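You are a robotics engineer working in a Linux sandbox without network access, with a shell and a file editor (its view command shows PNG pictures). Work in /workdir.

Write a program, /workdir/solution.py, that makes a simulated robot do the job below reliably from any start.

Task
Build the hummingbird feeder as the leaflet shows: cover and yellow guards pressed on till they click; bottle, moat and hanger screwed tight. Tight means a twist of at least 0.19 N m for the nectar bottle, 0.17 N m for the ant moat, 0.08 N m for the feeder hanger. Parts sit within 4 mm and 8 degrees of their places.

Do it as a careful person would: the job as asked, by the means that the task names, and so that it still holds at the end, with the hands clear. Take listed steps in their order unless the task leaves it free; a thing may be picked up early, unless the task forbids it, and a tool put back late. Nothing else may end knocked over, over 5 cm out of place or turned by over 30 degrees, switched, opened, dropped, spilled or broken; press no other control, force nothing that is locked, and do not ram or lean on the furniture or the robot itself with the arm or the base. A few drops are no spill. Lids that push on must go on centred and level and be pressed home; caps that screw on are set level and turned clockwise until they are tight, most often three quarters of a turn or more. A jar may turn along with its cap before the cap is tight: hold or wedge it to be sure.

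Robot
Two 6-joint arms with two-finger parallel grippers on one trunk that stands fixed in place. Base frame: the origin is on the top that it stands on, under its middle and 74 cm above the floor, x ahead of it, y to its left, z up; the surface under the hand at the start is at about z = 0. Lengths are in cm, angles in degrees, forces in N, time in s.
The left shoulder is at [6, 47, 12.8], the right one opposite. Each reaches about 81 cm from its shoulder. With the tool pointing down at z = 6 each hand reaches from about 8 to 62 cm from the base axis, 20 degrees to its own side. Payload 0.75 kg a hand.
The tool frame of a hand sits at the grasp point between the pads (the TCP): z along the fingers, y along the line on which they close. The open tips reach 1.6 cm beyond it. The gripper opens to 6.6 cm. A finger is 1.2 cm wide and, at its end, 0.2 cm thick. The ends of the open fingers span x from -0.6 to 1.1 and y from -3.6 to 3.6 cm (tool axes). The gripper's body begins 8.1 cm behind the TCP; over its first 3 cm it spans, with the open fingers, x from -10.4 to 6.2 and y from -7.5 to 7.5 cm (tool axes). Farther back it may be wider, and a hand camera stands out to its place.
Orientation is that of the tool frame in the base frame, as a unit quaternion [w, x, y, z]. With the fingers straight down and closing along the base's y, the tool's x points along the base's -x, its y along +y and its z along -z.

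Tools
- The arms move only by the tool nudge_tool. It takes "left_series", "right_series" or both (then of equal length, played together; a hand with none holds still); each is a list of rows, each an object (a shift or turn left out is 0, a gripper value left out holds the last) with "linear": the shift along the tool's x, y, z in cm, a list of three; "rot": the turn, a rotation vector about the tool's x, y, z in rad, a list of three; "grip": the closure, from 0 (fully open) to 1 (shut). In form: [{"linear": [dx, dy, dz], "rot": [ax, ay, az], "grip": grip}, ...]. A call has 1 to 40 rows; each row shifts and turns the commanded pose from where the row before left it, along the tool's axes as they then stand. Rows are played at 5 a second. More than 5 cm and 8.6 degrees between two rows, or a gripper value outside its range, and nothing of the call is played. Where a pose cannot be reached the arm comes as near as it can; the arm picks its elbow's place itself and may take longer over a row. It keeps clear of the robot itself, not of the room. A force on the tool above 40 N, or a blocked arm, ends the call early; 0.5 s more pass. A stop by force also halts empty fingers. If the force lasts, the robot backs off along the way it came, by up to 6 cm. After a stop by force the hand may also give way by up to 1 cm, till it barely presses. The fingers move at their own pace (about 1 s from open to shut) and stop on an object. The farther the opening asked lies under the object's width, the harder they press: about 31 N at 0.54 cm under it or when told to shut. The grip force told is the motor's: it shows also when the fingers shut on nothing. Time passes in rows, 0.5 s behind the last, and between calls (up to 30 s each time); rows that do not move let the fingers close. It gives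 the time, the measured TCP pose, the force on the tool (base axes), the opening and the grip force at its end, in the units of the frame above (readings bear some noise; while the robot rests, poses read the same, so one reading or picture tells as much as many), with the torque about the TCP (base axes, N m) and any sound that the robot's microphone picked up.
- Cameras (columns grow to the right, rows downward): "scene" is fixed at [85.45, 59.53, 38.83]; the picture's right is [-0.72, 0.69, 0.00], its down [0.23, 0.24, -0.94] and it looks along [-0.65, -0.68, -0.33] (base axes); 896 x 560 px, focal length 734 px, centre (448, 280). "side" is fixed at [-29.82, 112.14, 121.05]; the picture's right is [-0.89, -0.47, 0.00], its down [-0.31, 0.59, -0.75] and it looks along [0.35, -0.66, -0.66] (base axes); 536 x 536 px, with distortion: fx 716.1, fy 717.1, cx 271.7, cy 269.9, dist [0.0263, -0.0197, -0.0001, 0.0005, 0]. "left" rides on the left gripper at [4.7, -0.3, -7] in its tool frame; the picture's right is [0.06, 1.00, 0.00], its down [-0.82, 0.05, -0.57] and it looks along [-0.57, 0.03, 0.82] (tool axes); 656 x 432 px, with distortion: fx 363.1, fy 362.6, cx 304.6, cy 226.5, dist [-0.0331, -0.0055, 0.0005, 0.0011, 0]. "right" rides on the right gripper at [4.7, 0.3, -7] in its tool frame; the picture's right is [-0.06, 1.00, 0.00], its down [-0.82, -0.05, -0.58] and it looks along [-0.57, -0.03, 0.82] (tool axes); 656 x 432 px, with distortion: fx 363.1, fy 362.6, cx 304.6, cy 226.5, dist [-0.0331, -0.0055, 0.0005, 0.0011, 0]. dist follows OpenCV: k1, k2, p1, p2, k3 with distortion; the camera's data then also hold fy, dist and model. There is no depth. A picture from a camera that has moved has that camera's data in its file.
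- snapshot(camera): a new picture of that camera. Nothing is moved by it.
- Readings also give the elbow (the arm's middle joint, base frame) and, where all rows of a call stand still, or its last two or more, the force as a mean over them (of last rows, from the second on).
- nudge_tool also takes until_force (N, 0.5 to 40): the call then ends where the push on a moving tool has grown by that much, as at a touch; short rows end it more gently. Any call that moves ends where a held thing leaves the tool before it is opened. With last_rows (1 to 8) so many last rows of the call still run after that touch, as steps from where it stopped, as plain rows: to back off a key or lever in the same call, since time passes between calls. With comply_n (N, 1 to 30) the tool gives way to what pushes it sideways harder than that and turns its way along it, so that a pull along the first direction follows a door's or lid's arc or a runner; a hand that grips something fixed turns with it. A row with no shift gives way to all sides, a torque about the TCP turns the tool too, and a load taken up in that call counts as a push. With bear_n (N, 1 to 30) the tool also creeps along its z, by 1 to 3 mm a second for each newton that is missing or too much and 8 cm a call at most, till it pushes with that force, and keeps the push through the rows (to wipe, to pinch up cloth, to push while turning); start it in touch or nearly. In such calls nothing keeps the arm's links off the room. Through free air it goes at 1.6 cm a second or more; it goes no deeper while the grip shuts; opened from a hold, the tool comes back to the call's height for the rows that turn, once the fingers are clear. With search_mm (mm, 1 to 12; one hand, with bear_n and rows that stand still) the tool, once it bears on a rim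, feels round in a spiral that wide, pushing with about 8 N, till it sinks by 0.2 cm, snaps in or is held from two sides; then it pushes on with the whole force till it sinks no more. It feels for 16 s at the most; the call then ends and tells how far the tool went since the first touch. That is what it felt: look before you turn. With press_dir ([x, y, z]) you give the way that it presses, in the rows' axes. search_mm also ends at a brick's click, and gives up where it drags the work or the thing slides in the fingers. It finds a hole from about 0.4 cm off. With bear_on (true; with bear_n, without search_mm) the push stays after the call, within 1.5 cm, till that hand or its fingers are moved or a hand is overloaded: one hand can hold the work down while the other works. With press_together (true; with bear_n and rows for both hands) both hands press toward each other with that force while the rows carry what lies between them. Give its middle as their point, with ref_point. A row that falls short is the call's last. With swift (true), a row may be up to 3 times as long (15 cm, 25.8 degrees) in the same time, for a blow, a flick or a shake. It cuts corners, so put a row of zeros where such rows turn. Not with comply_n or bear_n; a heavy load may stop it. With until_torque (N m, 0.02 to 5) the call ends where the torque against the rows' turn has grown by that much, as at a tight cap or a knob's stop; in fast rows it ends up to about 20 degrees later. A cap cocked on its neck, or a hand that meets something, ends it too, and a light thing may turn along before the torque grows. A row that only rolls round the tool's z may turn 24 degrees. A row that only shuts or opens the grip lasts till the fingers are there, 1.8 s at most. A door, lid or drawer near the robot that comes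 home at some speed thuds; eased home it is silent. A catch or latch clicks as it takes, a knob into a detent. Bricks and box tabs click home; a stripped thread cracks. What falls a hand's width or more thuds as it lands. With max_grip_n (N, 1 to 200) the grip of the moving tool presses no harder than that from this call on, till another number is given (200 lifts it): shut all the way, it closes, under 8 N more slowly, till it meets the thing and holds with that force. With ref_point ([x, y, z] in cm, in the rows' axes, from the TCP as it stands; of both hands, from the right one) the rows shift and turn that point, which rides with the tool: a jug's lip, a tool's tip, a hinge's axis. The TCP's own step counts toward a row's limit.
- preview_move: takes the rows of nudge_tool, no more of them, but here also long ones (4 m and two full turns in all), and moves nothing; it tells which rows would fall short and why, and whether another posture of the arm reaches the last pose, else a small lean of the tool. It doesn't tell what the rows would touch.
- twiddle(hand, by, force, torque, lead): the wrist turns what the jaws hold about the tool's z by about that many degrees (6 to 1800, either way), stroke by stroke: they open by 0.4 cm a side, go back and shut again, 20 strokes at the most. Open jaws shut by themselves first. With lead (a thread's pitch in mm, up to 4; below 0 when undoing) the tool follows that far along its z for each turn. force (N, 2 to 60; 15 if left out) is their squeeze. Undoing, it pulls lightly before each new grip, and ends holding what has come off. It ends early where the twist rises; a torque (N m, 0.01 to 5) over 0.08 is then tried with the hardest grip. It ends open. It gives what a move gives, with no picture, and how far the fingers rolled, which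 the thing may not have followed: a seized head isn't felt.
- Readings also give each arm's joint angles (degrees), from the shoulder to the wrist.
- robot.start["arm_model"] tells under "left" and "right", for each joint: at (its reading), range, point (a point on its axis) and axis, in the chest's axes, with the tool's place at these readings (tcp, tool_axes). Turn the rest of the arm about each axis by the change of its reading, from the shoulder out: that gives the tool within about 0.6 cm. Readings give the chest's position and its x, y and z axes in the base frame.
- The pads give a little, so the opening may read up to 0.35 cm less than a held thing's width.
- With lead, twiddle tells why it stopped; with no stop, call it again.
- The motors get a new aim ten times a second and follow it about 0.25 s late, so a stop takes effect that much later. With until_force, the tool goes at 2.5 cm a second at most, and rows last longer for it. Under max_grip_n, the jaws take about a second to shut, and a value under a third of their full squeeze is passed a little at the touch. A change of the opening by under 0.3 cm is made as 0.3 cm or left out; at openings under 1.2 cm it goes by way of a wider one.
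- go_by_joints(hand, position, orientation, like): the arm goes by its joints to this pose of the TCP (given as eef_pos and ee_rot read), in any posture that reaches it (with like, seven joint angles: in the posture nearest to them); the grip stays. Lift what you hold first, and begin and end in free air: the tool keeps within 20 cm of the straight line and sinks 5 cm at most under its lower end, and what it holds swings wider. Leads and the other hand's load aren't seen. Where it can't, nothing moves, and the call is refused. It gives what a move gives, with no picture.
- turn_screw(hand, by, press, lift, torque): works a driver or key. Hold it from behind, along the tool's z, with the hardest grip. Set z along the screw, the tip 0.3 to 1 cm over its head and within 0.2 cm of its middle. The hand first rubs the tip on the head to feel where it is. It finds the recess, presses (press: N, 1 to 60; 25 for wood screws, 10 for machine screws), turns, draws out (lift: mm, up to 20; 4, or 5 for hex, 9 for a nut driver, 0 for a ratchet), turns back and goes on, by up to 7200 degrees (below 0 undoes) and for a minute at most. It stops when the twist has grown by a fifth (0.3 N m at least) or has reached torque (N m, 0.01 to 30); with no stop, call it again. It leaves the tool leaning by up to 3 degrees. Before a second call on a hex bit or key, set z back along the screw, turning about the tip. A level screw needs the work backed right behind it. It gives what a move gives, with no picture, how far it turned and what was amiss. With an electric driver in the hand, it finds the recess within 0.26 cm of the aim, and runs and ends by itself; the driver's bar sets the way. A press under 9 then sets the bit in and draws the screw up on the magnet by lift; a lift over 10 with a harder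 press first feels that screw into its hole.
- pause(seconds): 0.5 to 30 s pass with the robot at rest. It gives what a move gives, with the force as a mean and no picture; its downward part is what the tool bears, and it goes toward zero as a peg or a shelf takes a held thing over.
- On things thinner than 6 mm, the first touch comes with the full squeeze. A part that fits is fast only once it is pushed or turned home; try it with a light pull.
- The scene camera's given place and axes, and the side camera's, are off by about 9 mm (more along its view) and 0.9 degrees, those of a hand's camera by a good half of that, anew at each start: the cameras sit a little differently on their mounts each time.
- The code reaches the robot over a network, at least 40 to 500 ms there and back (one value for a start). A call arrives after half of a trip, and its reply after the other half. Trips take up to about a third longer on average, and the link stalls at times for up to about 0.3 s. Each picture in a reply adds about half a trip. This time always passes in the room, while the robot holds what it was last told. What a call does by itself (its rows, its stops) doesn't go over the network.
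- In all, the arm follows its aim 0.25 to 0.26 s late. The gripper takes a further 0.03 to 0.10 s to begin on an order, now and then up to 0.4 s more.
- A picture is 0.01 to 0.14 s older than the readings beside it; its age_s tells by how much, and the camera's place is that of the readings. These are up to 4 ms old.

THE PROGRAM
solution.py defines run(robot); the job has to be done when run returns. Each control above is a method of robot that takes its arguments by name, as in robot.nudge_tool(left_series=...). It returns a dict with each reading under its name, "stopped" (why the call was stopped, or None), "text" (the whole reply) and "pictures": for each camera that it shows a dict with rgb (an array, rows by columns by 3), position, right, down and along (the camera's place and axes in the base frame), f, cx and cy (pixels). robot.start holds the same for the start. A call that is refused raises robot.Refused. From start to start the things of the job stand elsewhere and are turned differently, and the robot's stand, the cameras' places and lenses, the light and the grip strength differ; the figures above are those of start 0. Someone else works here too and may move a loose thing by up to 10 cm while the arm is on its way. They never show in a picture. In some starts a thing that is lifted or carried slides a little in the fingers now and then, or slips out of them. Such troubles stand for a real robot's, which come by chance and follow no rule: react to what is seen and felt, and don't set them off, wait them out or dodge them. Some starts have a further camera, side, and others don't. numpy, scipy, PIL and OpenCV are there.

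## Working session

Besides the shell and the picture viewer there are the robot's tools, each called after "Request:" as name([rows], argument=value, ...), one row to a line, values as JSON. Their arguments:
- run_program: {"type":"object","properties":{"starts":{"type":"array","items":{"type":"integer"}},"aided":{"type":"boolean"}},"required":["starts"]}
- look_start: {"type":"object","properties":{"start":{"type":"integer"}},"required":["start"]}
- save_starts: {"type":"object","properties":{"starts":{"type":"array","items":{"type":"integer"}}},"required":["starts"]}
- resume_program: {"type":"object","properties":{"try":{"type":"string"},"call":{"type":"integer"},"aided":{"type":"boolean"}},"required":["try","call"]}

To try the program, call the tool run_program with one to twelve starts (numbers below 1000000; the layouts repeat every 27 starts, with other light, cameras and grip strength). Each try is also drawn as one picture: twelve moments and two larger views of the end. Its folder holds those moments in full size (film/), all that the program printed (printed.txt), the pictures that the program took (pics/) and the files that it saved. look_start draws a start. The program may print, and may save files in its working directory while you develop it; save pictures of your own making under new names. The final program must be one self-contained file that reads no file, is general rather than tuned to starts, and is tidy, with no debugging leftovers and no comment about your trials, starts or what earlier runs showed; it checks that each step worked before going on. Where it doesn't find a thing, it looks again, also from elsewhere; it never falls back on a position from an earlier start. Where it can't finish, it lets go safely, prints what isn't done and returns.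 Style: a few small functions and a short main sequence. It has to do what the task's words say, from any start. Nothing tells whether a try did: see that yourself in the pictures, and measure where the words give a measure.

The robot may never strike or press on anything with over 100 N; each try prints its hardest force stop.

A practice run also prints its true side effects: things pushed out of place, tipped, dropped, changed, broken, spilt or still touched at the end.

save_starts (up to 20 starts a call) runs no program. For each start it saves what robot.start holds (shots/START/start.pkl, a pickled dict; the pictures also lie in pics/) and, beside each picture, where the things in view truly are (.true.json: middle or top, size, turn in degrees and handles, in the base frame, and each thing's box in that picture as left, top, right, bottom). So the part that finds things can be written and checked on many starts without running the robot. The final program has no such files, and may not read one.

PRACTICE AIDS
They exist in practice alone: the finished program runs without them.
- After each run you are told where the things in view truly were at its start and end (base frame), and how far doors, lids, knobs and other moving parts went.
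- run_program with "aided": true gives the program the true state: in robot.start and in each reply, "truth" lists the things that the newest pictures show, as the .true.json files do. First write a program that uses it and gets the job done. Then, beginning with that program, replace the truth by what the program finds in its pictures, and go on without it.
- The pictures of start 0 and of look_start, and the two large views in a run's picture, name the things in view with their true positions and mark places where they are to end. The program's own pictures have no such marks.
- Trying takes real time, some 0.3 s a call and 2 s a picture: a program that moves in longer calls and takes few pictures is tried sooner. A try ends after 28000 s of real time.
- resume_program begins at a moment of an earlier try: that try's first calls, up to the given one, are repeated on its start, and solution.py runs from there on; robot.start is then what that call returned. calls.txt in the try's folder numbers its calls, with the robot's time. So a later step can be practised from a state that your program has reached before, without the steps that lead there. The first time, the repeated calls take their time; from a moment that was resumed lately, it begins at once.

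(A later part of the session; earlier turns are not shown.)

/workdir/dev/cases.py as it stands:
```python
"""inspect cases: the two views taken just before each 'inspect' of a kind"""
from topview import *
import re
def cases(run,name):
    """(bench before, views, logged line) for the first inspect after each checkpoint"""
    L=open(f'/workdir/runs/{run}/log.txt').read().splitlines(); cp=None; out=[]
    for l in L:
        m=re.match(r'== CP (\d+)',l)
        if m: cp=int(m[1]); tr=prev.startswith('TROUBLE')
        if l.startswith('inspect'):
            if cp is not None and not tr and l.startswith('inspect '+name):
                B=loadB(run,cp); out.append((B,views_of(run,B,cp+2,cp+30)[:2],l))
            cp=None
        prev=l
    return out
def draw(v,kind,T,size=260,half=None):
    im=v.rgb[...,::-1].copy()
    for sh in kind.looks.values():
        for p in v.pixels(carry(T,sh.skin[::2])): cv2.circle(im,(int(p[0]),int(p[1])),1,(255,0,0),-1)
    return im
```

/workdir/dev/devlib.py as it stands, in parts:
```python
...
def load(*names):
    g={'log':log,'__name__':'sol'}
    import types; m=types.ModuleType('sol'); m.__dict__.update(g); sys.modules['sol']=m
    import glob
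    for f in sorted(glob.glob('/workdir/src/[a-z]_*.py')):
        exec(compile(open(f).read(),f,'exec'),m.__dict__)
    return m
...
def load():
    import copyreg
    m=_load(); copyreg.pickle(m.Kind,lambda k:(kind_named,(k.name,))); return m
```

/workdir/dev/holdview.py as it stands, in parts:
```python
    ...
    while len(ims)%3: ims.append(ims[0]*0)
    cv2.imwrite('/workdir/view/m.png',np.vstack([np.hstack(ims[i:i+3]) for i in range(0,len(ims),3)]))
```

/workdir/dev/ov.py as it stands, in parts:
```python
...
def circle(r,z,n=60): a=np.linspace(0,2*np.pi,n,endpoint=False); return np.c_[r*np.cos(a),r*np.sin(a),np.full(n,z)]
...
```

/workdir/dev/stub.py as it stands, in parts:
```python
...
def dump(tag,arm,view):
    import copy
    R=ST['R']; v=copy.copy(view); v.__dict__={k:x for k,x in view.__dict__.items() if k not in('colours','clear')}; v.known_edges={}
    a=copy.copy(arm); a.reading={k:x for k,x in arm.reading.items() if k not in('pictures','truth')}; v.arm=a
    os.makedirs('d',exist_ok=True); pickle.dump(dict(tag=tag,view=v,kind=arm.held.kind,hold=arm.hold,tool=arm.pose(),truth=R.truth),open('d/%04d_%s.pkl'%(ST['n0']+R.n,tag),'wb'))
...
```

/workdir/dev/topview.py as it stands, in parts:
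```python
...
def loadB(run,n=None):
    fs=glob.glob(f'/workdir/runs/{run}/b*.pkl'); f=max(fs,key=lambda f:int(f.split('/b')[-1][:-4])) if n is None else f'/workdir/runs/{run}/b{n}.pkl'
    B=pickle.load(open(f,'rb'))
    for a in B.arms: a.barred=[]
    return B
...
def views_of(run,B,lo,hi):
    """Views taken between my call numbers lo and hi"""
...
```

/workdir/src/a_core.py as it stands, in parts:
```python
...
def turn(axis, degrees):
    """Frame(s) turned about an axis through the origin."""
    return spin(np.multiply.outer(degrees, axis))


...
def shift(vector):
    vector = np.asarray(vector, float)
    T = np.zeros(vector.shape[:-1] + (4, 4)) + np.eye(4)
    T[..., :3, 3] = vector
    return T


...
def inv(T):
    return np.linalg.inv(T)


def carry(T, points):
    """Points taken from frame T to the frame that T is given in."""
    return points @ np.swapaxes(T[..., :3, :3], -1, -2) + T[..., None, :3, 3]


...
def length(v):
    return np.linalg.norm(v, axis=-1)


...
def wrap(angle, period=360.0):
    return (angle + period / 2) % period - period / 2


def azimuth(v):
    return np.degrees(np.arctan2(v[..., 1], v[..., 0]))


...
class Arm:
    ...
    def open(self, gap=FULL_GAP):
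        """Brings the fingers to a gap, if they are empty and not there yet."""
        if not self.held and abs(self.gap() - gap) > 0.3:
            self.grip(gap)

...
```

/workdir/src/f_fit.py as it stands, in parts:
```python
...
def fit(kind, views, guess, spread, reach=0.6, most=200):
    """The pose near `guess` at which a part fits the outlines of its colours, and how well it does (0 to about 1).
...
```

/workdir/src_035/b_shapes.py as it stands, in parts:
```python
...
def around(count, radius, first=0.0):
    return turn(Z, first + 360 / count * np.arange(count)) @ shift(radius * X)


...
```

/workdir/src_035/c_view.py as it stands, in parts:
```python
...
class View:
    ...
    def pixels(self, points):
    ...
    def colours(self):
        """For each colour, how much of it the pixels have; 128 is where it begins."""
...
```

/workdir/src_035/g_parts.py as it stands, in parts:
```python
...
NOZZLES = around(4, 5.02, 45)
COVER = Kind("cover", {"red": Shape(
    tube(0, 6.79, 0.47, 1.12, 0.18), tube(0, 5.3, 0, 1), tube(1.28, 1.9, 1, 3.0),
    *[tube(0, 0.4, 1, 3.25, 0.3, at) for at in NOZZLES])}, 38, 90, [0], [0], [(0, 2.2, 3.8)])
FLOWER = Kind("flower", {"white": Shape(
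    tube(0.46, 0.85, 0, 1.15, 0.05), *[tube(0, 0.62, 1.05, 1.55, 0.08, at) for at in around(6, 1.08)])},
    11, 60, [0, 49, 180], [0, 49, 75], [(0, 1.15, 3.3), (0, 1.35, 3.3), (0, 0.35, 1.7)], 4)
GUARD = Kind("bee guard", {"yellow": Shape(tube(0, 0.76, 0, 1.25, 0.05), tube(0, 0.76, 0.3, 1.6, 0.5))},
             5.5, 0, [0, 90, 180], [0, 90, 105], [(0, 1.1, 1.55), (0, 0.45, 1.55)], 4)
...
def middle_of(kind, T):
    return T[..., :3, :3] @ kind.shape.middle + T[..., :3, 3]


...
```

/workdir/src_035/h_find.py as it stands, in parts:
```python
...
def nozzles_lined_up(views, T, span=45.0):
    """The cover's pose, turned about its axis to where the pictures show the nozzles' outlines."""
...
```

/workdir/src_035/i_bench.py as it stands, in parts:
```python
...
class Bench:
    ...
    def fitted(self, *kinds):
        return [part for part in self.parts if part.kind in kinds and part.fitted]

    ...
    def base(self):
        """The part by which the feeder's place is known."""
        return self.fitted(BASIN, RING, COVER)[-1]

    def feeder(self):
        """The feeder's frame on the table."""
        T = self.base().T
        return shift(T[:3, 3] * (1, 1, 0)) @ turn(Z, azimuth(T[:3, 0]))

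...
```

```bash
cd /workdir; cat dev/topview.py; cat dev/stub.py; cat dev/devlib.py | head -60; sed -n 165,195p src/i_bench.py
```

```text
import sys; sys.path.insert(0,'/workdir/dev')
from stub import *
def loadB(run,n=None):
    fs=glob.glob(f'/workdir/runs/{run}/b*.pkl'); f=max(fs,key=lambda f:int(f.split('/b')[-1][:-4])) if n is None else f'/workdir/runs/{run}/b{n}.pkl'
    B=pickle.load(open(f,'rb'))
    for a in B.arms: a.barred=[]
    return B
def topview(B,c=(28,5),half=45,px=420):
    g=table_grid((c[0]-half,c[1]-half),(px,px),2*half/px); im=np.full((px,px,3),235,np.uint8)
    col={'red':(0,0,200),'green':(0,140,0),'white':(255,255,255),'yellow':(0,220,220),'milky':(230,200,160)}
    for z in (0.3,0.9,1.3,2,3,4.5,6,12):
        p=g+np.float32([0,0,z])
        for sh,T in B.fixtures: im[sh.distance(carry(inv(T),p))<0]=(90,130-int(5*z),160)
        for q in B.parts: im[q.kind.shape.distance(carry(inv(q.T),p))<0]=col[q.kind.colour]
    return im[::-1,::-1].copy()
def views_of(run,B,lo,hi):
    """Views taken between my call numbers lo and hi"""
    import re,json,copy
    txt=open(f'/workdir/runs/{run}/calls_full.txt').read().split('--- ')[1:]; out=[]; k=0
    pics=[f for f in sorted(glob.glob(f'/workdir/runs/{run}/pics/*.png'),key=lambda f:int(f.split('/')[-1].split('_')[0])) if not f.split('/')[-1].startswith('000_')]
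    for i,t in enumerate(txt):
        n,tool=t.split()[:2]
        if tool!='snapshot': last=t; continue
        f=pics[k]; k+=1; name=re.search(r"'camera': '(\w+)'",t)[1]
        if lo<=int(n)<=hi and name!='scene':
            arm=[a for a in B.arms if a.name==name][0]
            arm.reading={**arm.reading,**{name+'_'+key:json.loads(re.search(name+'_'+key+r': (.*)',last)[1]) for key in('joint angles','finger_gap')}}
            p=json.load(open(f[:-3]+'json')); p['rgb']=cv2.imread(f)[...,::-1].copy(); v=View(p,arm); v.n=int(n); out.append(v)
    return out
"""Development runner: logs, truth comparisons, checkpoints; resumes from a checkpoint."""
import sys,os,pickle,glob,traceback; sys.path.insert(0,'/workdir/dev')
from ov import *
from devlib import log
ST={}
def true(kind,T):
    kind=BOTTLE if kind is STUD else kind
    R=ST['R']; m=middle_of(kind,T); c=[t for t in R.truth or [] if t['name']==TN.get(kind.name)]
    if not c: return ''
    t=min(c,key=lambda t:length(m-t['centre'])); return 'ERR %s t%d y%d'%(np.round(m-t['centre'],2),t['tilt'],wrap(azimuth(T[:3,0])-t['yaw'],kind.period or 360) if kind is COVER else 0)
def checkpoint(B,trouble=None):
    R=ST['R']; B.arms[0].reading.pop('pictures',None); n=ST['n0']+R.n
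    for a in B.arms:
        if not a.held: a.gripped=None
    pickle.dump(B,open('b%d.pkl'%n,'wb')); log('== CP',n,'t%d'%B.arms[0].reading['time_s'],'todo',len(to_do(B)),time.strftime('%H:%M'))
    if trouble:
        ST['tr']=ST.get('tr',0)+1
        if ST['tr']>ST['max']: raise SystemExit
    elif ST['until'] and (not to_do(B) or KINDS.index(to_do(B)[0])>=ST['until']): raise SystemExit
def dump(tag,arm,view):
    import copy
    R=ST['R']; v=copy.copy(view); v.__dict__={k:x for k,x in view.__dict__.items() if k not in('colours','clear')}; v.known_edges={}
    a=copy.copy(arm); a.reading={k:x for k,x in arm.reading.items() if k not in('pictures','truth')}; v.arm=a
    os.makedirs('d',exist_ok=True); pickle.dump(dict(tag=tag,view=v,kind=arm.held.kind,hold=arm.hold,tool=arm.pose(),truth=R.truth),open('d/%04d_%s.pkl'%(ST['n0']+R.n,tag),'wb'))
S.probe=lambda *a: None; S.dump=dump; S.true=true; S.checkpoint=checkpoint
def go(robot,src=None,troubles=2,until=None,pre=None):
    """src: None, or 'NNN:call' of the try resumed"""
    R=devlib.Rec(robot); ST.update(R=R,n0=0,max=troubles,until=until)
    try:
        start=os.getcwd().split('start')[-1].split('_')[0]
        if src is None and robot.start['time_s']<1: return S.run(R)
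        if src is None:
            import re
            c=[(abs(int(m[2])+.5-robot.start['time_s']),-int(f.split('/')[-2][:3]),m[1]) for f in glob.glob(f'/workdir/runs/*_start{start}/log.txt') for m in re.finditer(r'== CP (\d+) t(\d+)',open(f).read())]
            c=min(c); src='%03d:%s'%(-c[1],c[2]); log('resumed',src,c[0])
        name,n=src.split(':'); ST['n0']=int(n)
        B=pickle.load(open(f'/workdir/runs/{name}_start{start}/b{n}.pkl','rb')); reading=dict(robot.start); reading.pop('pictures',None)
        for a,b in zip(B.arms,B.arms[::-1]): a.robot=R; a.reading=reading; a.other=b; a.barred=getattr(a,'barred',[])
        if pre: pre(B,R)
        S.build(B)
        for a in B.arms: S.withdraw(B,a)
    except SystemExit: print('halted')
    except Exception: log(traceback.format_exc()); print(traceback.format_exc()[-300:])
def yaws(arm):
    R=ST['R']; R.snapshot(camera='scene'); g=lambda n:([t for t in R.truth or [] if t['name']==n]+[dict(yaw=0)])[0]
    y=[g(n)['yaw'] for n in('feeder cover','nectar bottle','ant moat','feeder hanger')]
    return 'yaws %d %s'%(y[0],wrap(np.diff(y)))
S.probe=lambda arm,rises: log('   ',yaws(arm)) if rises and ST['R'].truth else None
def start_number(): return int(os.getcwd().split('start')[-1].split('_')[0])
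def weak_guards():
    """test of the fingertip press: the held guard is not pressed"""
    real=S.bear_down
    S.bear_down=lambda arm,n,p: 0 if arm.held and arm.held.kind is GUARD and n>10 else real(arm,n,p)
import numpy as np, pickle, os, time, sys
np.set_printoptions(precision=2,suppress=True,linewidth=220)
_T0=time.time()
LOGFILE=[None]
def log(*a):
    s=' '.join((f'{x:.2f}' if isinstance(x,(float,np.floating)) else str(x)) for x in a)
    if LOGFILE[0]: open(LOGFILE[0],'a').write(s+'\n')
    else: print(s)
class Rec:
    """wraps the robot: logs every call; can be pickled without the robot"""
    def __init__(s,robot): s._r=robot; s.start=robot.start; s.Refused=robot.Refused; s.n=0; s.truth=robot.start.get('truth'); LOGFILE[0]=os.path.abspath('log.txt')
    def __getstate__(s): return {}
    def __setstate__(s,d): pass
    def __getattr__(s,k):
        if k.startswith('_'): raise AttributeError(k)
        f=getattr(s._r,k)
        def g(**a):
            try: r=f(**a)
            except s._r.Refused as e:
                log('   REFUSED',k,e); raise
            s.n+=1; s.truth=r.get('truth') or s.truth
            extra=[l for l in r['text'].split('\n') if not l.startswith(('left','right','chest','time_s','taken'))]
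            open('calls_full.txt','a').write(f'--- {s.n} {k} {str(a)[:600]}\n{r["text"]}\n')
            if extra and k!='snapshot' or r['stopped']: log(f'   [{s.n} {k}]',r['stopped'] or '','|',' | '.join(extra))
            return r
        return g
def load(*names):
    g={'log':log,'__name__':'sol'}
    import types; m=types.ModuleType('sol'); m.__dict__.update(g); sys.modules['sol']=m
    import glob
    for f in sorted(glob.glob('/workdir/src/[a-z]_*.py')):
        exec(compile(open(f).read(),f,'exec'),m.__dict__)
    return m
def kind_named(n): return [k for k in sys.modules['sol'].KINDS+[sys.modules['sol'].STUD] if k.name==n][0]
_load=load
def load():
    import copyreg
    m=_load(); copyreg.pickle(m.Kind,lambda k:(kind_named,(k.name,))); return m
        return self.fitted(BASIN, RING, COVER)[-1]

    def feeder(self):
        """The feeder's frame on the table."""
        T = self.base().T
        return shift(T[:3, 3] * (1, 1, 0)) @ turn(Z, azimuth(T[:3, 0]))

    def locate(self, views, reach=0.6, span=5):
        """Notes where pictures show the feeder to be, within `reach` cm and `span` degrees of where it was."""
        base = self.base()
        T, quality = fit(base.kind, views, base.T, (reach, reach, 0.03, 0.001, 0.001, 0.001), reach)
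        log('  locate', base.kind.name, quality, (T - base.T)[:3, 3], true(base.kind, T))  # DEV
        if quality < 0.18:
            seen, shown = showing(base.kind, views, base.T)
            log('   weak', seen, shown)  # DEV
            if len(views) == 1 and shown > 0.7 * seen - 0.03:     # too little is in sight, and that agrees
                return
            raise Trouble("the feeder is not where it was")
        T[2, 3] = base.T[2, 3]
        marks = [(part.kind.colour, carry(inv(base.T) @ part.T, part.kind.shape.inside[:40])) for part in self.fitted(FLOWER, GUARD)]
        if marks and span > 5:
            T, span = best_turn(views, T, marks, span), 5
        if base.kind is COVER and len(marks) < 8:
            T = nozzles_lined_up(views, T, min(span, 45))
        if base.kind is RING:
            T = spokes_lined_up(views, T)
        self.move_feeder(T @ inv(base.T))

    def look_at_feeder(self):
        self.locate(self.close_views(self.base(), slant=45), 1.5, 45)
```

```bash
cd /workdir; grep -n -E "^(== CP|  locate|  goal|SEEN|  hold|  left at|inspect)" runs/035_start47/log.txt | sed -n 60,135p | cut -c1-190
```

```text
237:  goal ERR [-0.12 -0.3   0.02] t0 y-1
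245:  left at 4.84 1
249:SEEN bee guard 0.96 [ 0.12 -0.1   0.14] 0.13 ERR [-0.16 -0.3   0.14] t0 y0
250:  locate cover 0.55 [-0.06  0.15 -0.04] ERR [-0.08 -0.34 -0.01] t0 y-1
251:== CP 393 t564 todo 4 07:05
255:inspect bee guard 1.02 moved [ 0.01  0.01 -0.03] tilt 0.00 at [49.25 17.76  0.78] ERR [ 0.25 -0.54 -0.02] t0 y0
263:  hold bee guard gap 1.43 ERR [ 0.31 -0.56  0.  ] t0 y0
266:  hold bee guard gap 1.43 ERR [ 0.12 -0.37 -0.03] t0 y0
267:  locate cover 0.41 [-0.03  0.04 -0.  ] ERR [-0.1  -0.31  0.02] t0 y0
268:  goal ERR [-0.1  -0.31  0.02] t0 y-1
277:  left at 4.84 1
280:SEEN bee guard 0.84 [0.02 0.11 0.14] 0.06 ERR [-0.09 -0.33  0.14] t0 y0
281:  locate cover 0.53 [-0.04  0.05 -0.  ] ERR [-0.15 -0.26  0.02] t0 y-1
282:== CP 436 t627 todo 4 07:06
285:inspect bee guard 0.88 moved [-0.03  0.05  0.  ] tilt 0.00 at [21.5  25.99  1.5 ] ERR [ 0.4  -0.21  0.  ] t0 y0
295:  hold bee guard gap 1.43 ERR [ 0.37 -0.3  -0.  ] t0 y0
298:  hold bee guard gap 1.43 ERR [-0.1  -0.46  0.01] t0 y0
299:  locate cover 0.70 [-0.    0.03 -0.  ] ERR [-0.15 -0.23  0.02] t0 y0
300:  goal ERR [-0.15 -0.23  0.02] t0 y0
309:  left at 4.85 1
313:SEEN bee guard 0.97 [-0.19  0.14  0.16] 0.15 ERR [-0.16 -0.39  0.16] t0 y0
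314:  locate cover 0.54 [-0.11  0.07 -0.01] ERR [-0.16 -0.35  0.02] t0 y-1
315:== CP 479 t688 todo 4 07:07
319:inspect bee guard 0.95 moved [-0.01  0.04 -0.02] tilt 0.00 at [30.65  9.66  1.49] ERR [ 0.05 -0.34 -0.01] t0 y0
332:  hold bee guard gap 1.43 ERR [-0.   -0.34  0.  ] t0 y0
335:  hold bee guard gap 1.43 ERR [-0.29 -0.27  0.05] t0 y0
336:  locate cover 0.52 [0.03 0.06 0.  ] ERR [-0.13 -0.3   0.03] t0 y-5
337:  goal ERR [-0.13 -0.3   0.02] t0 y-1
347:  left at 4.81 1
350:SEEN bee guard 0.97 [0.04 0.36 0.09] 0.11 ERR [-0.23 -0.24  0.09] t0 y0
351:  locate cover 0.46 [ 0.19 -0.1  -0.02] ERR [-0.15 -0.29  0.01] t0 y-2
352:== CP 525 t756 todo 3 07:09
356:inspect nectar bottle 0.78 moved [ 0.02 -0.02 -0.01] tilt 0.00 at [41.08 12.67  7.39] ERR [ 0.18 -0.43 -0.01] t0 y0
366:  hold nectar bottle gap 5.20 ERR [ 0.07 -0.4  -0.  ] t0 y0
369:  hold nectar bottle gap 5.20 ERR [-0.15 -0.22 -0.01] t0 y0
370:  goal ERR [-0.15 -0.29  0.02] t0 y-2
380:  left at 4.26 0
384:SEEN bottle's stud 1.33 [-0.08 -0.19  0.06] 0.83 ERR [-0.13 -0.41  0.06] t0 y0
385:== CP 568 t818 todo 3 07:10
388:  locate cover 0.46 [-0.05  0.21  0.01] ERR [-0.15 -0.29  0.03] t0 y-2
417:  locate cover 0.43 [-0.5  -0.02 -0.01] ERR [-0.15 -0.21  0.02] t0 y6
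420:SEEN bottle's stud 1.39 [-0.05 -0.01  0.04] 0.00 ERR [-0.18 -0.23  0.04] t0 y0
421:== CP 637 t952 todo 2 07:16
425:inspect ant moat 1.03 moved [-0.06  0.05 -0.03] tilt 0.00 at [40.7  21.43  2.71] ERR [ 0.3  -0.47  0.01] t0 y0
436:  hold ant moat gap 5.02 ERR [ 0.15 -0.41 -0.03] t0 y0
439:  hold ant moat gap 5.02 ERR [-0.1  -0.12  0.01] t0 y0
440:  goal ERR [-0.18 -0.23  0.02] t0 y0
449:  left at 16.22 0
453:SEEN ant moat 0.90 [-0.01 -0.03  0.01] 1.18 ERR [-0.04 -0.24  0.02] t0 y0
454:== CP 681 t1015 todo 2 07:17
457:  locate cover 0.45 [-0.05  0.04 -0.05] ERR [-0.13 -0.22 -0.03] t0 y0
489:  locate cover 0.31 [-0.02 -0.38 -0.  ] ERR [-0.14 -0.3   0.02] t0 y-1
492:SEEN ant moat 0.79 [-0.1  -0.09  0.01] 2.95 ERR [-0.22 -0.33  0.02] t0 y0
493:== CP 766 t1184 todo 1 07:26
496:inspect hanger 0.77 moved [-0.02 -0.    0.03] tilt 90.89 at [39.69  3.13  1.14] ERR [-0.01 -0.47  0.04] t90 y0
503:== CP 782 t1209 todo 1 07:26
536:  locate cover 0.40 [-0.02 -0.03 -0.02] ERR [-0.16 -0.31  0.  ] t0 y0
540:inspect hanger 0.79 moved [ 0.03  0.06 -0.06] tilt 89.86 at [43.56 -5.01  1.04] ERR [-0.04 -0.51 -0.06] t90 y0
551:  hold hanger gap 2.08 ERR [-0.16 -0.39 -0.17] t90 y0
555:  hold hanger gap 2.08 ERR [ 0.09 -0.27  0.25] t1 y0
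556:  goal ERR [-0.16 -0.31  0.02] t0 y0
566:  left at 19.22 0
570:SEEN hanger 0.77 [-0.13  0.19  0.03] 1.08 ERR [-0.21 -0.32  0.05] t0 y0
571:== CP 927 t1411 todo 1 07:30
574:  locate cover 0.48 [ 0.03  0.05 -0.05] ERR [-0.15 -0.26 -0.02] t0 y0
606:  locate cover 0.38 [ 0.28 -0.26 -0.02] ERR [-0.07 -0.22  0.  ] t0 y0
609:SEEN hanger 0.80 [-0.03  0.09 -0.03] 1.62 ERR [-0.13 -0.22 -0.02] t0 y0
610:== CP 1018 t1591 todo 0 07:36
```

```bash
cd /workdir; ls runs/035_start47/d | tr '\n' ' '; cat > /tmp/yaw1.py <<'E'
import sys; sys.path.insert(0,'/workdir/dev')
from cases import *
import copy
out=[]
for run in sorted(os.listdir('/workdir/runs')):
    if run[:3] not in('033','035') or not os.path.isdir(f'/workdir/runs/{run}/d'): continue
    cps=sorted(int(f.split('/b')[-1][:-4]) for f in glob.glob(f'/workdir/runs/{run}/b*.pkl'))
    for f in sorted(glob.glob(f'/workdir/runs/{run}/d/*hold.pkl')):
        n=int(f.split('/')[-1][:4]); d=pickle.load(open(f,'rb'))
        if d['kind'].name not in('bee guard','flower'): continue
        cp=[c for c in cps if c<n]
        if not cp: continue
        B=loadB(run,cp[-1]); H=d['tool']@d['hold']
        if not B.fitted(COVER): continue
        r=length((H-B.feeder())[:2,3])
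        if not(abs(r-5)<1 and H[2,3]>6): continue
        cov=[t for t in d['truth'] if t['name']=='feeder cover']
        if not cov: continue
        out.append((run,n,B,d,cov[0]))
print(len(out),out[0][4]); pickle.dump(out,open('/tmp/yawcases.pkl','wb'))
E
python3 /tmp/yaw1.py; ls -la /tmp/yawcases.pkl
```

```text
0104_grip.pkl 0107_hold.pkl 0111_hold.pkl 0144_grip.pkl 0147_hold.pkl 0151_hold.pkl 0188_grip.pkl 0191_hold.pkl 0195_hold.pkl 0231_grip.pkl 0234_hold.pkl 0238_hold.pkl 0274_grip.pkl 0277_hold.pkl 0281_hold.pkl 0323_grip.pkl 0326_hold.pkl 0331_hold.pkl 0370_grip.pkl 0373_hold.pkl 0376_hold.pkl 0411_grip.pkl 0414_hold.pkl 0419_hold.pkl 0454_grip.pkl 0457_hold.pkl 0461_hold.pkl 0500_grip.pkl 0503_hold.pkl 0507_hold.pkl 0542_grip.pkl 0545_hold.pkl 0549_hold.pkl 0656_grip.pkl 0659_hold.pkl 0663_hold.pkl 0896_grip.pkl 0899_hold.pkl 0905_hold.pkl 258 {'name': 'feeder cover', 'centre': [29.3, -3.6, 4.0], 'size': [13.6, 13.6, 3.2], 'yaw': -63.0, 'tilt': 0, 'foot_top_z': [2.4, 5.7], 'handles': [[29.3, -3.6, 4.6]]}
-rw-r--r-- 1 agent agent 559039874 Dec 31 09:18 /tmp/yawcases.pkl
```

```bash
cd /workdir; cat > /tmp/yaw2.py <<'E'
import sys; sys.path.insert(0,'/workdir/dev')
from cases import *
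C=pickle.load(open('/tmp/yawcases.pkl','rb')); rng=np.random.default_rng(0)
def flowers_lined_up(views,T,own,reach=0.5,damp=0.05):
    fits=[fit(FLOWER,views,T@F,(0.3,0.3,0.03,0.001,0.001,5),reach) for F in own]
    turns=[wrap(azimuth((inv(T)@F)[:3,3])-azimuth(o[:3,3])) for (F,_),o in zip(fits,own)]
    w=np.array([q for _,q in fits])**2
    return T@turn(Z,w@turns/(w.sum()+damp)),np.sqrt(w),np.array(turns)
R=[]
for run,n,B,d,cov in C:
    if d['kind'].name!='bee guard': continue
    v=d['view']; base=B.base(); H=d['tool']@d['hold']
    tg=min([t for t in d['truth'] if t['name']==TN['bee guard']],key=lambda t:length(middle_of(GUARD,H)-t['centre']))
    herr=(middle_of(GUARD,H)-tg['centre'])[:2]
    TT=shift(np.r_[cov['centre'][:2],0])@turn(Z,cov['yaw'])
    seats=(TT@NOZZLES)[:,:2,3]
    def err(T):
        s=(T@NOZZLES)[:,:2,3]; s=s[length(s-H[:2,3]).argmin()]; return length(s-seats[length(seats-s).argmin()]-herr), wrap(azimuth(T[:3,0])-cov['yaw'],90)
    own=[inv(base.T)@p.T for p in B.fitted(FLOWER)]
    g=shift(np.r_[rng.normal(0,.1,2),0])@base.T@turn(Z,rng.normal(0,1.5))
    T,q=fit(COVER,[v],g,(.6,.6,.03,.001,.001,.001),.6); T[2,3]=base.T[2,3]
    A=nozzles_lined_up([v],T,5); F,w,t=flowers_lined_up([v],T,own)
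    R.append([len(B.fitted(GUARD)),*err(base.T),*err(T),*err(A),*err(F)])
    if R[-1][-2]>.35 or abs(R[-1][-1])>2.5: print(run,n,np.array(R[-1]),w,t)
R=np.array(R)
for k in range(4):
    r=R[R[:,0]==k,1:]; print(k,len(r),'rms',np.sqrt((r**2).mean(0)),'max',np.abs(r).max(0))
E
time python3 /tmp/yaw2.py
```

```text
033_start32 629 [3.   0.26 6.09 0.27 6.62 0.29 6.87 0.13 5.02] [0.06 0.   0.18 0.16] [-3.68 -0.   -2.86 -2.76]
033_start32 636 [3.   0.44 7.09 0.27 5.98 0.53 8.98 0.11 4.2 ] [0.04 0.   0.14 0.24] [ 2.38 -0.   -1.37 -3.58]
033_start32 643 [3.   0.41 7.09 0.54 7.42 0.41 5.92 0.47 6.56] [0.02 0.   0.14 0.17] [ 0.78  0.   -1.33 -2.09]
033_start33 720 [ 2.    0.99 -4.    0.73 -3.71  0.69 -3.21  0.73 -3.7 ] [0.   0.   0.03 0.08] [ 0.   -0.   -0.83  0.32]
033_start33 1307 [ 3.    0.21 -1.    0.25 -3.01  0.18 -1.01  0.24 -2.9 ] [0.   0.1  0.   0.03] [ 0.    0.39 -0.    2.03]
033_start37 623 [ 3.    0.33 -3.16  0.54 -1.03  0.86 -5.53  0.56 -1.32] [0.   0.09 0.   0.  ] [-0.   -2.25  0.   -1.42]
033_start37 626 [ 3.    0.02 -0.16  0.4   1.59  0.48 -0.41  0.4   1.6 ] [0.   0.   0.02 0.  ] [ 0.   -1.07  1.89  0.  ]
033_start40 477 [ 3.    0.31  4.15  0.35  4.13  0.09 -0.12  0.35  4.1 ] [0.   0.18 0.   0.16] [ 0.    1.47  0.   -1.9 ]
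033_start41 465 [0.   0.1  1.05 0.21 2.78 0.08 1.28 0.19 2.58] [0.   0.2  0.16 0.86] [ 0.   -1.08 -2.48 -0.09]
033_start41 545 [ 1.    0.62 -0.95  0.93 -2.22  1.21 -6.72  0.93 -2.24] [0.47 0.   0.   0.22] [-0.49  0.   -0.    2.12]
033_start41 551 [ 1.    0.65 -0.95  0.83 -3.18  1.13 -7.43  0.76 -2.01] [0.35 0.   0.   0.15] [1.53 5.06 0.   1.74]
033_start41 559 [ 1.    0.95 -0.95  1.04 -2.73  1.23 -5.48  1.01 -2.13] [0.51 0.   0.   0.09] [ 0.72 -0.    0.    0.32]
033_start41 727 [ 1.    0.18 -0.2   0.16 -2.43  0.16 -3.18  0.19 -3.93] [0.   0.03 0.   0.37] [ 0.    1.19  0.08 -2.07]
033_start42 502 [3.   0.43 3.45 0.49 3.7  0.7  6.2  0.36 2.04] [0.   0.05 0.15 0.39] [ 0.   -3.99  0.7  -2.53]
033_start46 437 [ 2.    0.37 -3.72  0.47 -4.89  0.13 -0.64  0.34 -3.38] [0.21 0.13 0.04 0.  ] [ 4.22 -0.55 -2.85  0.  ]
035_start48 504 [3.   0.38 4.4  0.42 5.65 0.23 3.4  0.17 2.78] [0.   0.42 0.12 0.24] [ 0.   -3.64  1.75 -4.18]
035_start52 516 [ 1.    0.23  0.65  0.29  0.28  0.45 -1.72  0.37 -0.81] [0.4  0.26 0.85 0.  ] [ 1.6   0.79 -1.92 -0.  ]
035_start52 534 [ 1.    0.28 -0.35  0.43 -1.67  0.37 -0.92  0.46 -1.95] [0.16 0.2  0.83 0.  ] [ 2.81  2.57 -0.58  0.  ]
035_start52 593 [ 2.    0.47 -3.35  0.51 -1.93  0.17  2.07  0.4  -0.68] [0.22 0.   0.15 0.44] [-1.3   0.   -0.18  2.37]
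035_start53 640 [3.   0.3  5.47 0.33 6.55 0.13 4.3  0.3  6.27] [0.   0.02 0.1  0.04] [ 0.    5.15 -1.58 -2.34]
035_start53 647 [3.   0.34 6.47 0.18 4.84 0.2  0.59 0.08 3.7 ] [0.   0.04 0.23 0.02] [-0.   -1.12 -2.17 -0.99]
035_start53 654 [3.   0.35 6.47 0.32 6.65 0.34 6.9  0.26 5.97] [0.   0.02 0.13 0.01] [-0.    5.05 -3.05 -2.02]
035_start68 587 [0.   0.24 0.64 0.58 1.19 0.6  0.44 0.58 1.01] [0.14 0.   0.   0.  ] [-0.66  0.   -0.    0.  ]
035_start69 531 [ 1.    0.1  -0.45  0.55 -4.9   0.2  -0.9   0.35 -2.65] [0.   0.19 0.76 0.  ] [-0.   -0.01  2.58  0.  ]
0 23 rms [0.12 0.85 0.2  1.59 0.17 0.65 0.18 1.06] max [0.24 2.3  0.58 4.23 0.6  1.28 0.58 2.58]
1 38 rms [0.29 0.66 0.35 1.72 0.4  2.42 0.32 1.26] max [0.95 1.64 1.04 4.9  1.23 7.53 1.01 3.93]
2 45 rms [0.39 2.69 0.29 2.63 0.22 1.81 0.21 1.18] max [0.99 5.75 0.73 5.49 0.69 5.13 0.73 3.7 ]
3 47 rms [0.33 3.66 0.34 3.96 0.36 3.88 0.23 2.37] max [0.67 7.09 0.57 7.42 0.86 8.98 0.56 6.56]
real	0m11.520s
user	0m10.138s
sys	0m0.562s
```

```bash
cd /workdir; cat > /tmp/yaw3.py <<'E'
import sys; sys.path.insert(0,'/workdir/dev')
from cases import *
C=pickle.load(open('/tmp/yawcases.pkl','rb')); ims=[]
want=[('033_start32',643),('033_start37',623),('033_start41',551),('035_start53',654),('035_start68',587),('033_start40',477)]
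for run,n,B,d,cov in C:
    if (run,n) not in want: continue
    v=d['view']; im=v.rgb[...,::-1].copy()
    for p in B.fitted(FLOWER):
        for q in v.pixels(carry(p.T,around(6,1.7)[:,:3,3]+1.55*Z)): cv2.circle(im,(int(q[0]),int(q[1])),2,(255,0,0),-1)
    m=np.uint8(v.colours['white']>127); cs,_=cv2.findContours(m,cv2.RETR_LIST,cv2.CHAIN_APPROX_NONE); cv2.drawContours(im,cs,-1,(0,255,0),1)
    cv2.putText(im,f'{run} {n}',(4,16),0,.55,(255,255,0),2); ims.append(im)
cv2.imwrite('/workdir/view/m.png',np.vstack([np.hstack(ims[i:i+2]) for i in range(0,6,2)]))
E
python3 /tmp/yaw3.py
```

```text
(no output)
```

View /workdir/view/m.png

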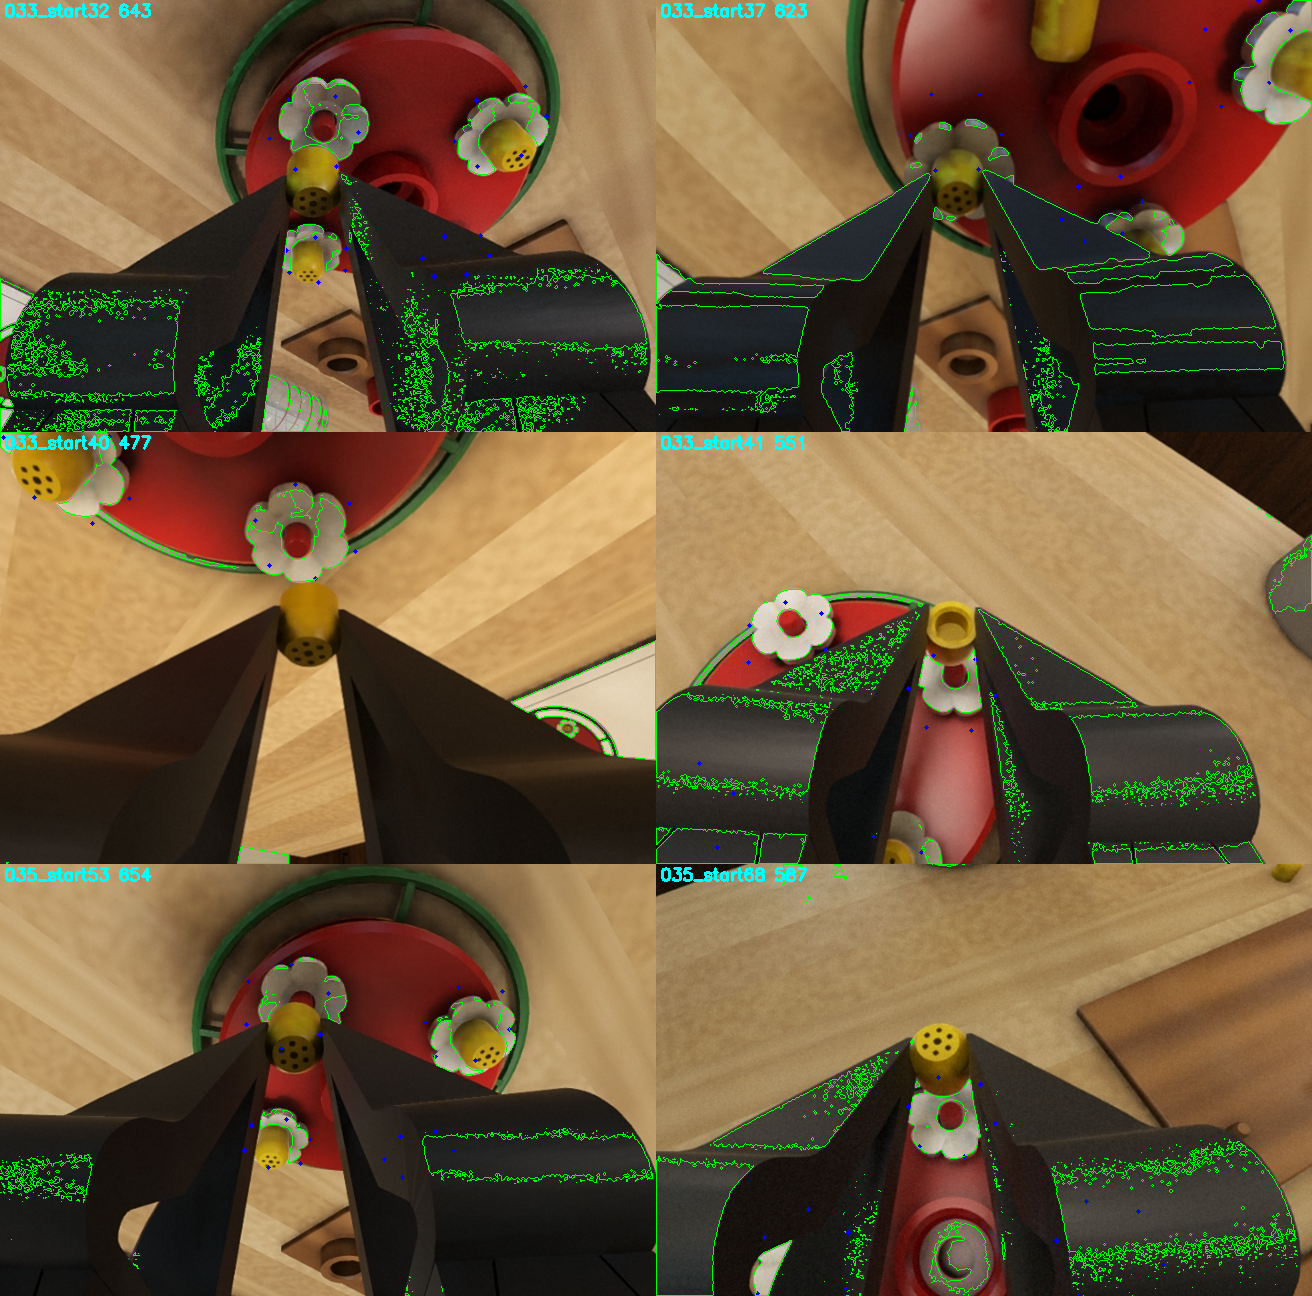

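```bash
cd /workdir; cat > /tmp/yaw4.py <<'E'
import sys; sys.path.insert(0,'/workdir/dev')
from cases import *
C=pickle.load(open('/tmp/yawcases.pkl','rb')); rng=np.random.default_rng(0)
def guards_lined_up(views,T,own,reach=0.6,damp=0.05):
    fits=[fit(GUARD,views,T@F,(0.4,0.4,0.1,0.001,0.001,0.001),reach) for F in own]
    turns=[wrap(azimuth((inv(T)@F)[:3,3])-azimuth(o[:3,3])) for (F,_),o in zip(fits,own)]
    w=np.array([q for _,q in fits])**2
    return T@turn(Z,w@turns/(w.sum()+damp)) if len(own) else T,np.sqrt(w),np.array(turns)
def bare(views,T,own,span=5):
    keep=S.NOZZLES
    S.NOZZLES=np.array([n for n in keep if all(length((n-o)[:2,3])>2 for o in own)])
    try: return nozzles_lined_up(views,T,span) if len(S.NOZZLES) else T
    finally: S.NOZZLES=keep
R=[];R2=[];seen=set()
for run,n,B,d,cov in C:
    if d['kind'].name!='bee guard': continue
    v=d['view']; base=B.base(); H=d['tool']@d['hold']
    tg=min([t for t in d['truth'] if t['name']==TN['bee guard']],key=lambda t:length(middle_of(GUARD,H)-t['centre']))
    herr=(middle_of(GUARD,H)-tg['centre'])[:2]
    TT=shift(np.r_[cov['centre'][:2],0])@turn(Z,cov['yaw'])
    seats=(TT@NOZZLES)[:,:2,3]
    def err(T):
        s=(T@NOZZLES)[:,:2,3]; s=s[length(s-H[:2,3]).argmin()]; return length(s-seats[length(seats-s).argmin()]-herr), wrap(azimuth(T[:3,0])-cov['yaw'],90)
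    own=[inv(base.T)@p.T for p in B.fitted(GUARD)]
    cps=sorted(int(f.split('/b')[-1][:-4]) for f in glob.glob(f'/workdir/runs/{run}/b*.pkl')); cp=[c for c in cps if c<n][-1]
    if (run,cp) in seen: continue
    seen.add((run,cp))
    vs=views_of(run,B,cp-12,cp)[-2:]
    if len(vs)<2 or not own: continue
    g=shift(np.r_[rng.normal(0,.1,2),0])@base.T@turn(Z,rng.normal(0,1.5)-err(base.T)[1])
    T,q=fit(COVER,vs,g,(1,1,.03,.001,.001,.001),1); T[2,3]=base.T[2,3]
    P,w,t=guards_lined_up(vs,T,own)
    R2.append([len(own),*err(T),*err(nozzles_lined_up(vs,T,5)),*err(bare(vs,T,own)),*err(P)])
    if abs(R2[-1][-1])>2: print('close',run,n,np.array(R2[-1]),w,t)
    T,q=fit(COVER,[v],P,(.6,.6,.03,.001,.001,.001),.6); T[2,3]=base.T[2,3]
    if q<.18: T=P
    G,w,t=guards_lined_up([v],T,own)
    R.append([len(own),*err(P),*err(T),*err(bare([v],T,own,3)),*err(G)])
    if max(R[-1][3::2])>.35: print(run,n,round(q,2),np.array(R[-1]),w,t)
for name,R in(('close: prior, all, bare, guards',R2),('single: prior, shifted, bare, guards',R)):
  R=np.array(R); print(name)
  for k in range(1,4):
    r=R[R[:,0]==k,1:]; print(k,len(r),'rms',np.sqrt((r**2).mean(0)),'max',np.abs(r).max(0))
E
time python3 /tmp/yaw4.py
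```

```text
close 033_start27 551 [2.   0.15 0.54 0.11 0.04 0.11 0.04 0.31 2.33] [0.57 0.  ] [2.06 0.  ]
033_start27 551 0.6 [ 2.    0.31  2.33  0.47  2.33  0.26 -0.17  0.47  2.33] [0. 0.] [-0.  0.]
033_start33 1053 0.0 [ 3.    0.38 -0.26  0.38 -0.26  0.35 -3.26  0.42  0.66] [0.   0.67 0.  ] [-0.    1.03  0.  ]
close 033_start33 1057 [ 3.    2.59 -0.24  2.52  0.51  2.52  0.51  2.93 -4.15] [0.   0.61 0.  ] [-0.   -4.44 -0.  ]
033_start33 1057 0.0 [ 3.    2.93 -4.15  2.93 -4.15  3.19 -7.15  2.93 -4.15] [0. 0. 0.] [ 0. -0.  0.]
close 033_start37 630 [ 3.    0.88  0.4   0.82 -1.35  1.    2.65  1.29  6.99] [0.   0.   0.37] [0.   0.14 8.99]
033_start37 630 0.02 [3.   1.29 6.99 1.29 6.99 1.37 7.99 1.29 6.99] [0. 0. 0.] [ 0. -0. -0.]
033_start41 509 0.21 [1.   0.38 1.74 0.38 1.74 0.29 0.74 0.26 0.46] [0.65] [-1.44]
033_start41 727 0.02 [ 1.    0.57 -1.    0.57 -1.    0.66  0.5   0.57 -1.01] [0.01] [-1.94]
close 033_start44 777 [ 1.    0.28  2.53  0.24 -2.47  0.24 -2.47  0.28  2.53] [0.] [-0.]
033_start44 777 0.24 [1.   0.28 2.53 0.43 2.53 0.23 0.28 0.43 2.53] [0.] [0.]
035_start52 593 0.27 [ 2.    0.14  0.68  0.28  0.68  0.19  1.68  0.47 -1.53] [0. 1.] [-0.   -2.32]
035_start53 640 0.76 [ 3.    0.14  0.41  0.21  0.41  0.28 -0.34  0.36 -1.27] [0.   0.7  1.03] [-0.    0.53 -2.79]
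close: prior, all, bare, guards
1 24 rms [0.22 1.23 0.18 1.34 0.19 0.74 0.19 0.81] max [0.58 2.94 0.5  5.24 0.63 2.47 0.57 2.53]
2 24 rms [0.19 1.58 0.24 2.08 0.24 2.09 0.16 0.88] max [0.37 2.85 0.61 5.65 0.61 5.87 0.31 2.33]
3 26 rms [0.58 1.4  0.63 3.47 0.62 2.94 0.65 1.75] max [2.59 3.02 2.52 5.53 2.52 6.06 2.93 6.99]
single: prior, shifted, bare, guards
1 24 rms [0.19 0.81 0.21 0.81 0.23 1.12 0.21 1.21] max [0.57 2.53 0.57 2.53 0.66 3.16 0.57 2.53]
2 24 rms [0.16 0.88 0.19 0.88 0.16 1.25 0.22 1.03] max [0.31 2.33 0.47 2.33 0.28 3.32 0.47 2.33]
3 26 rms [0.65 1.75 0.65 1.75 0.7  2.63 0.65 1.92] max [2.93 6.99 2.93 6.99 3.19 7.99 2.93 6.99]
real	0m14.512s
user	0m12.590s
sys	0m0.661s
```

```bash
cd /workdir; cat > /tmp/gl.py <<'E'
import sys,glob,cv2,numpy as np
def pic(run,t):
    snaps=[float(c[1]) for c in (l.split() for l in open(f'/workdir/runs/{run}/calls.txt')) if c[3]=='snapshot']
    fs=[f for f in sorted(glob.glob(f'/workdir/runs/{run}/pics/*.png'),key=lambda f:int(f.split('/')[-1].split('_')[0])) if not f.split('/')[-1].startswith('000_')]
    return fs[int(np.argmin(np.abs(np.array(snaps)-float(t)-.5)))]
if __name__=='__main__':
    f=pic('036_start109',645); im=cv2.imread(f); print(f)
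    b,g,r=cv2.split(im.astype(float)); y=((np.minimum(g,r)-b)/(g+b+20)>0.5)
    i,j=np.nonzero(y); ci,cj=int(np.median(i)),int(np.median(j)); print(ci,cj)
    cv2.imwrite('/workdir/view/m.png',np.hstack([im,cv2.resize(im[ci-54:ci+54,cj-54:cj+54],(432,432),interpolation=cv2.INTER_NEAREST)]))
    for di in range(-24,25,6): print(di,[tuple(int(x) for x in im[ci+di,cj+dj,::-1]) for dj in(-14,-7,0,7,14)])
E
python3 /tmp/gl.py; grep -h -B12 -E "left at [45]\.[0-9]+ 0" runs/03[35]_*/log.txt | grep -E "hold bee|left at" | grep -A1 "hold bee" | head -20; grep -c "tips" runs/03[35]_*/log.txt | grep -v ":0"
```

```text
/workdir/runs/036_start109/pics/520_right.png
132 289
-24 [(42, 71, 29), (42, 55, 18), (60, 54, 32), (79, 66, 48), (76, 61, 41)]
-18 [(85, 67, 42), (93, 67, 10), (94, 68, 7), (102, 77, 27), (102, 85, 63)]
-12 [(102, 74, 4), (154, 127, 57), (183, 155, 82), (122, 94, 26), (120, 90, 30)]
-6 [(204, 178, 97), (198, 178, 116), (202, 180, 96), (203, 177, 92), (134, 100, 12)]
0 [(199, 180, 113), (208, 183, 100), (205, 180, 100), (206, 182, 95), (142, 106, 8)]
6 [(208, 184, 94), (207, 185, 96), (200, 176, 99), (126, 106, 63), (154, 119, 10)]
12 [(206, 178, 82), (205, 180, 98), (123, 106, 56), (204, 179, 83), (141, 106, 6)]
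18 [(139, 106, 24), (175, 142, 46), (189, 160, 67), (142, 106, 8), (99, 77, 39)]
24 [(128, 103, 71), (124, 99, 57), (119, 94, 49), (120, 95, 62), (116, 92, 59)]
  hold bee guard gap 1.45 ERR [-0.54  0.13 -0.03] t0 y0
  hold bee guard gap 1.45 ERR [-0.57  0.11 -0.01] t0 y0
  left at 4.92 0
  hold bee guard gap 1.45 ERR [-0.57  0.   -0.09] t1 y0
  left at 4.87 0
  hold bee guard gap 1.43 ERR [-0.5  -0.03  0.01] t0 y0
  hold bee guard gap 1.43 ERR [-0.59  0.11 -0.12] t0 y0
  left at 4.83 0
  hold bee guard gap 1.43 ERR [-0.85  0.13 -0.04] t90 y0
  hold bee guard gap 1.43 ERR [-0.66  0.14 -0.22] t3 y0
  left at 4.78 0
  hold bee guard gap 1.43 ERR [-0.69  0.29  0.03] t0 y0
  hold bee guard gap 1.43 ERR [-0.71  0.24  0.02] t0 y0
  left at 4.91 0
--
  hold bee guard gap 1.44 ERR [-0.62  0.28 -0.07] t0 y0
  hold bee guard gap 1.44 ERR [-0.41  0.11  0.03] t1 y0
  left at 4.99 0
  hold bee guard gap 1.45 ERR [-0.49  0.07  0.01] t0 y0
  hold bee guard gap 1.45 ERR [-0.44  0.11 -0.02] t0 y0
```

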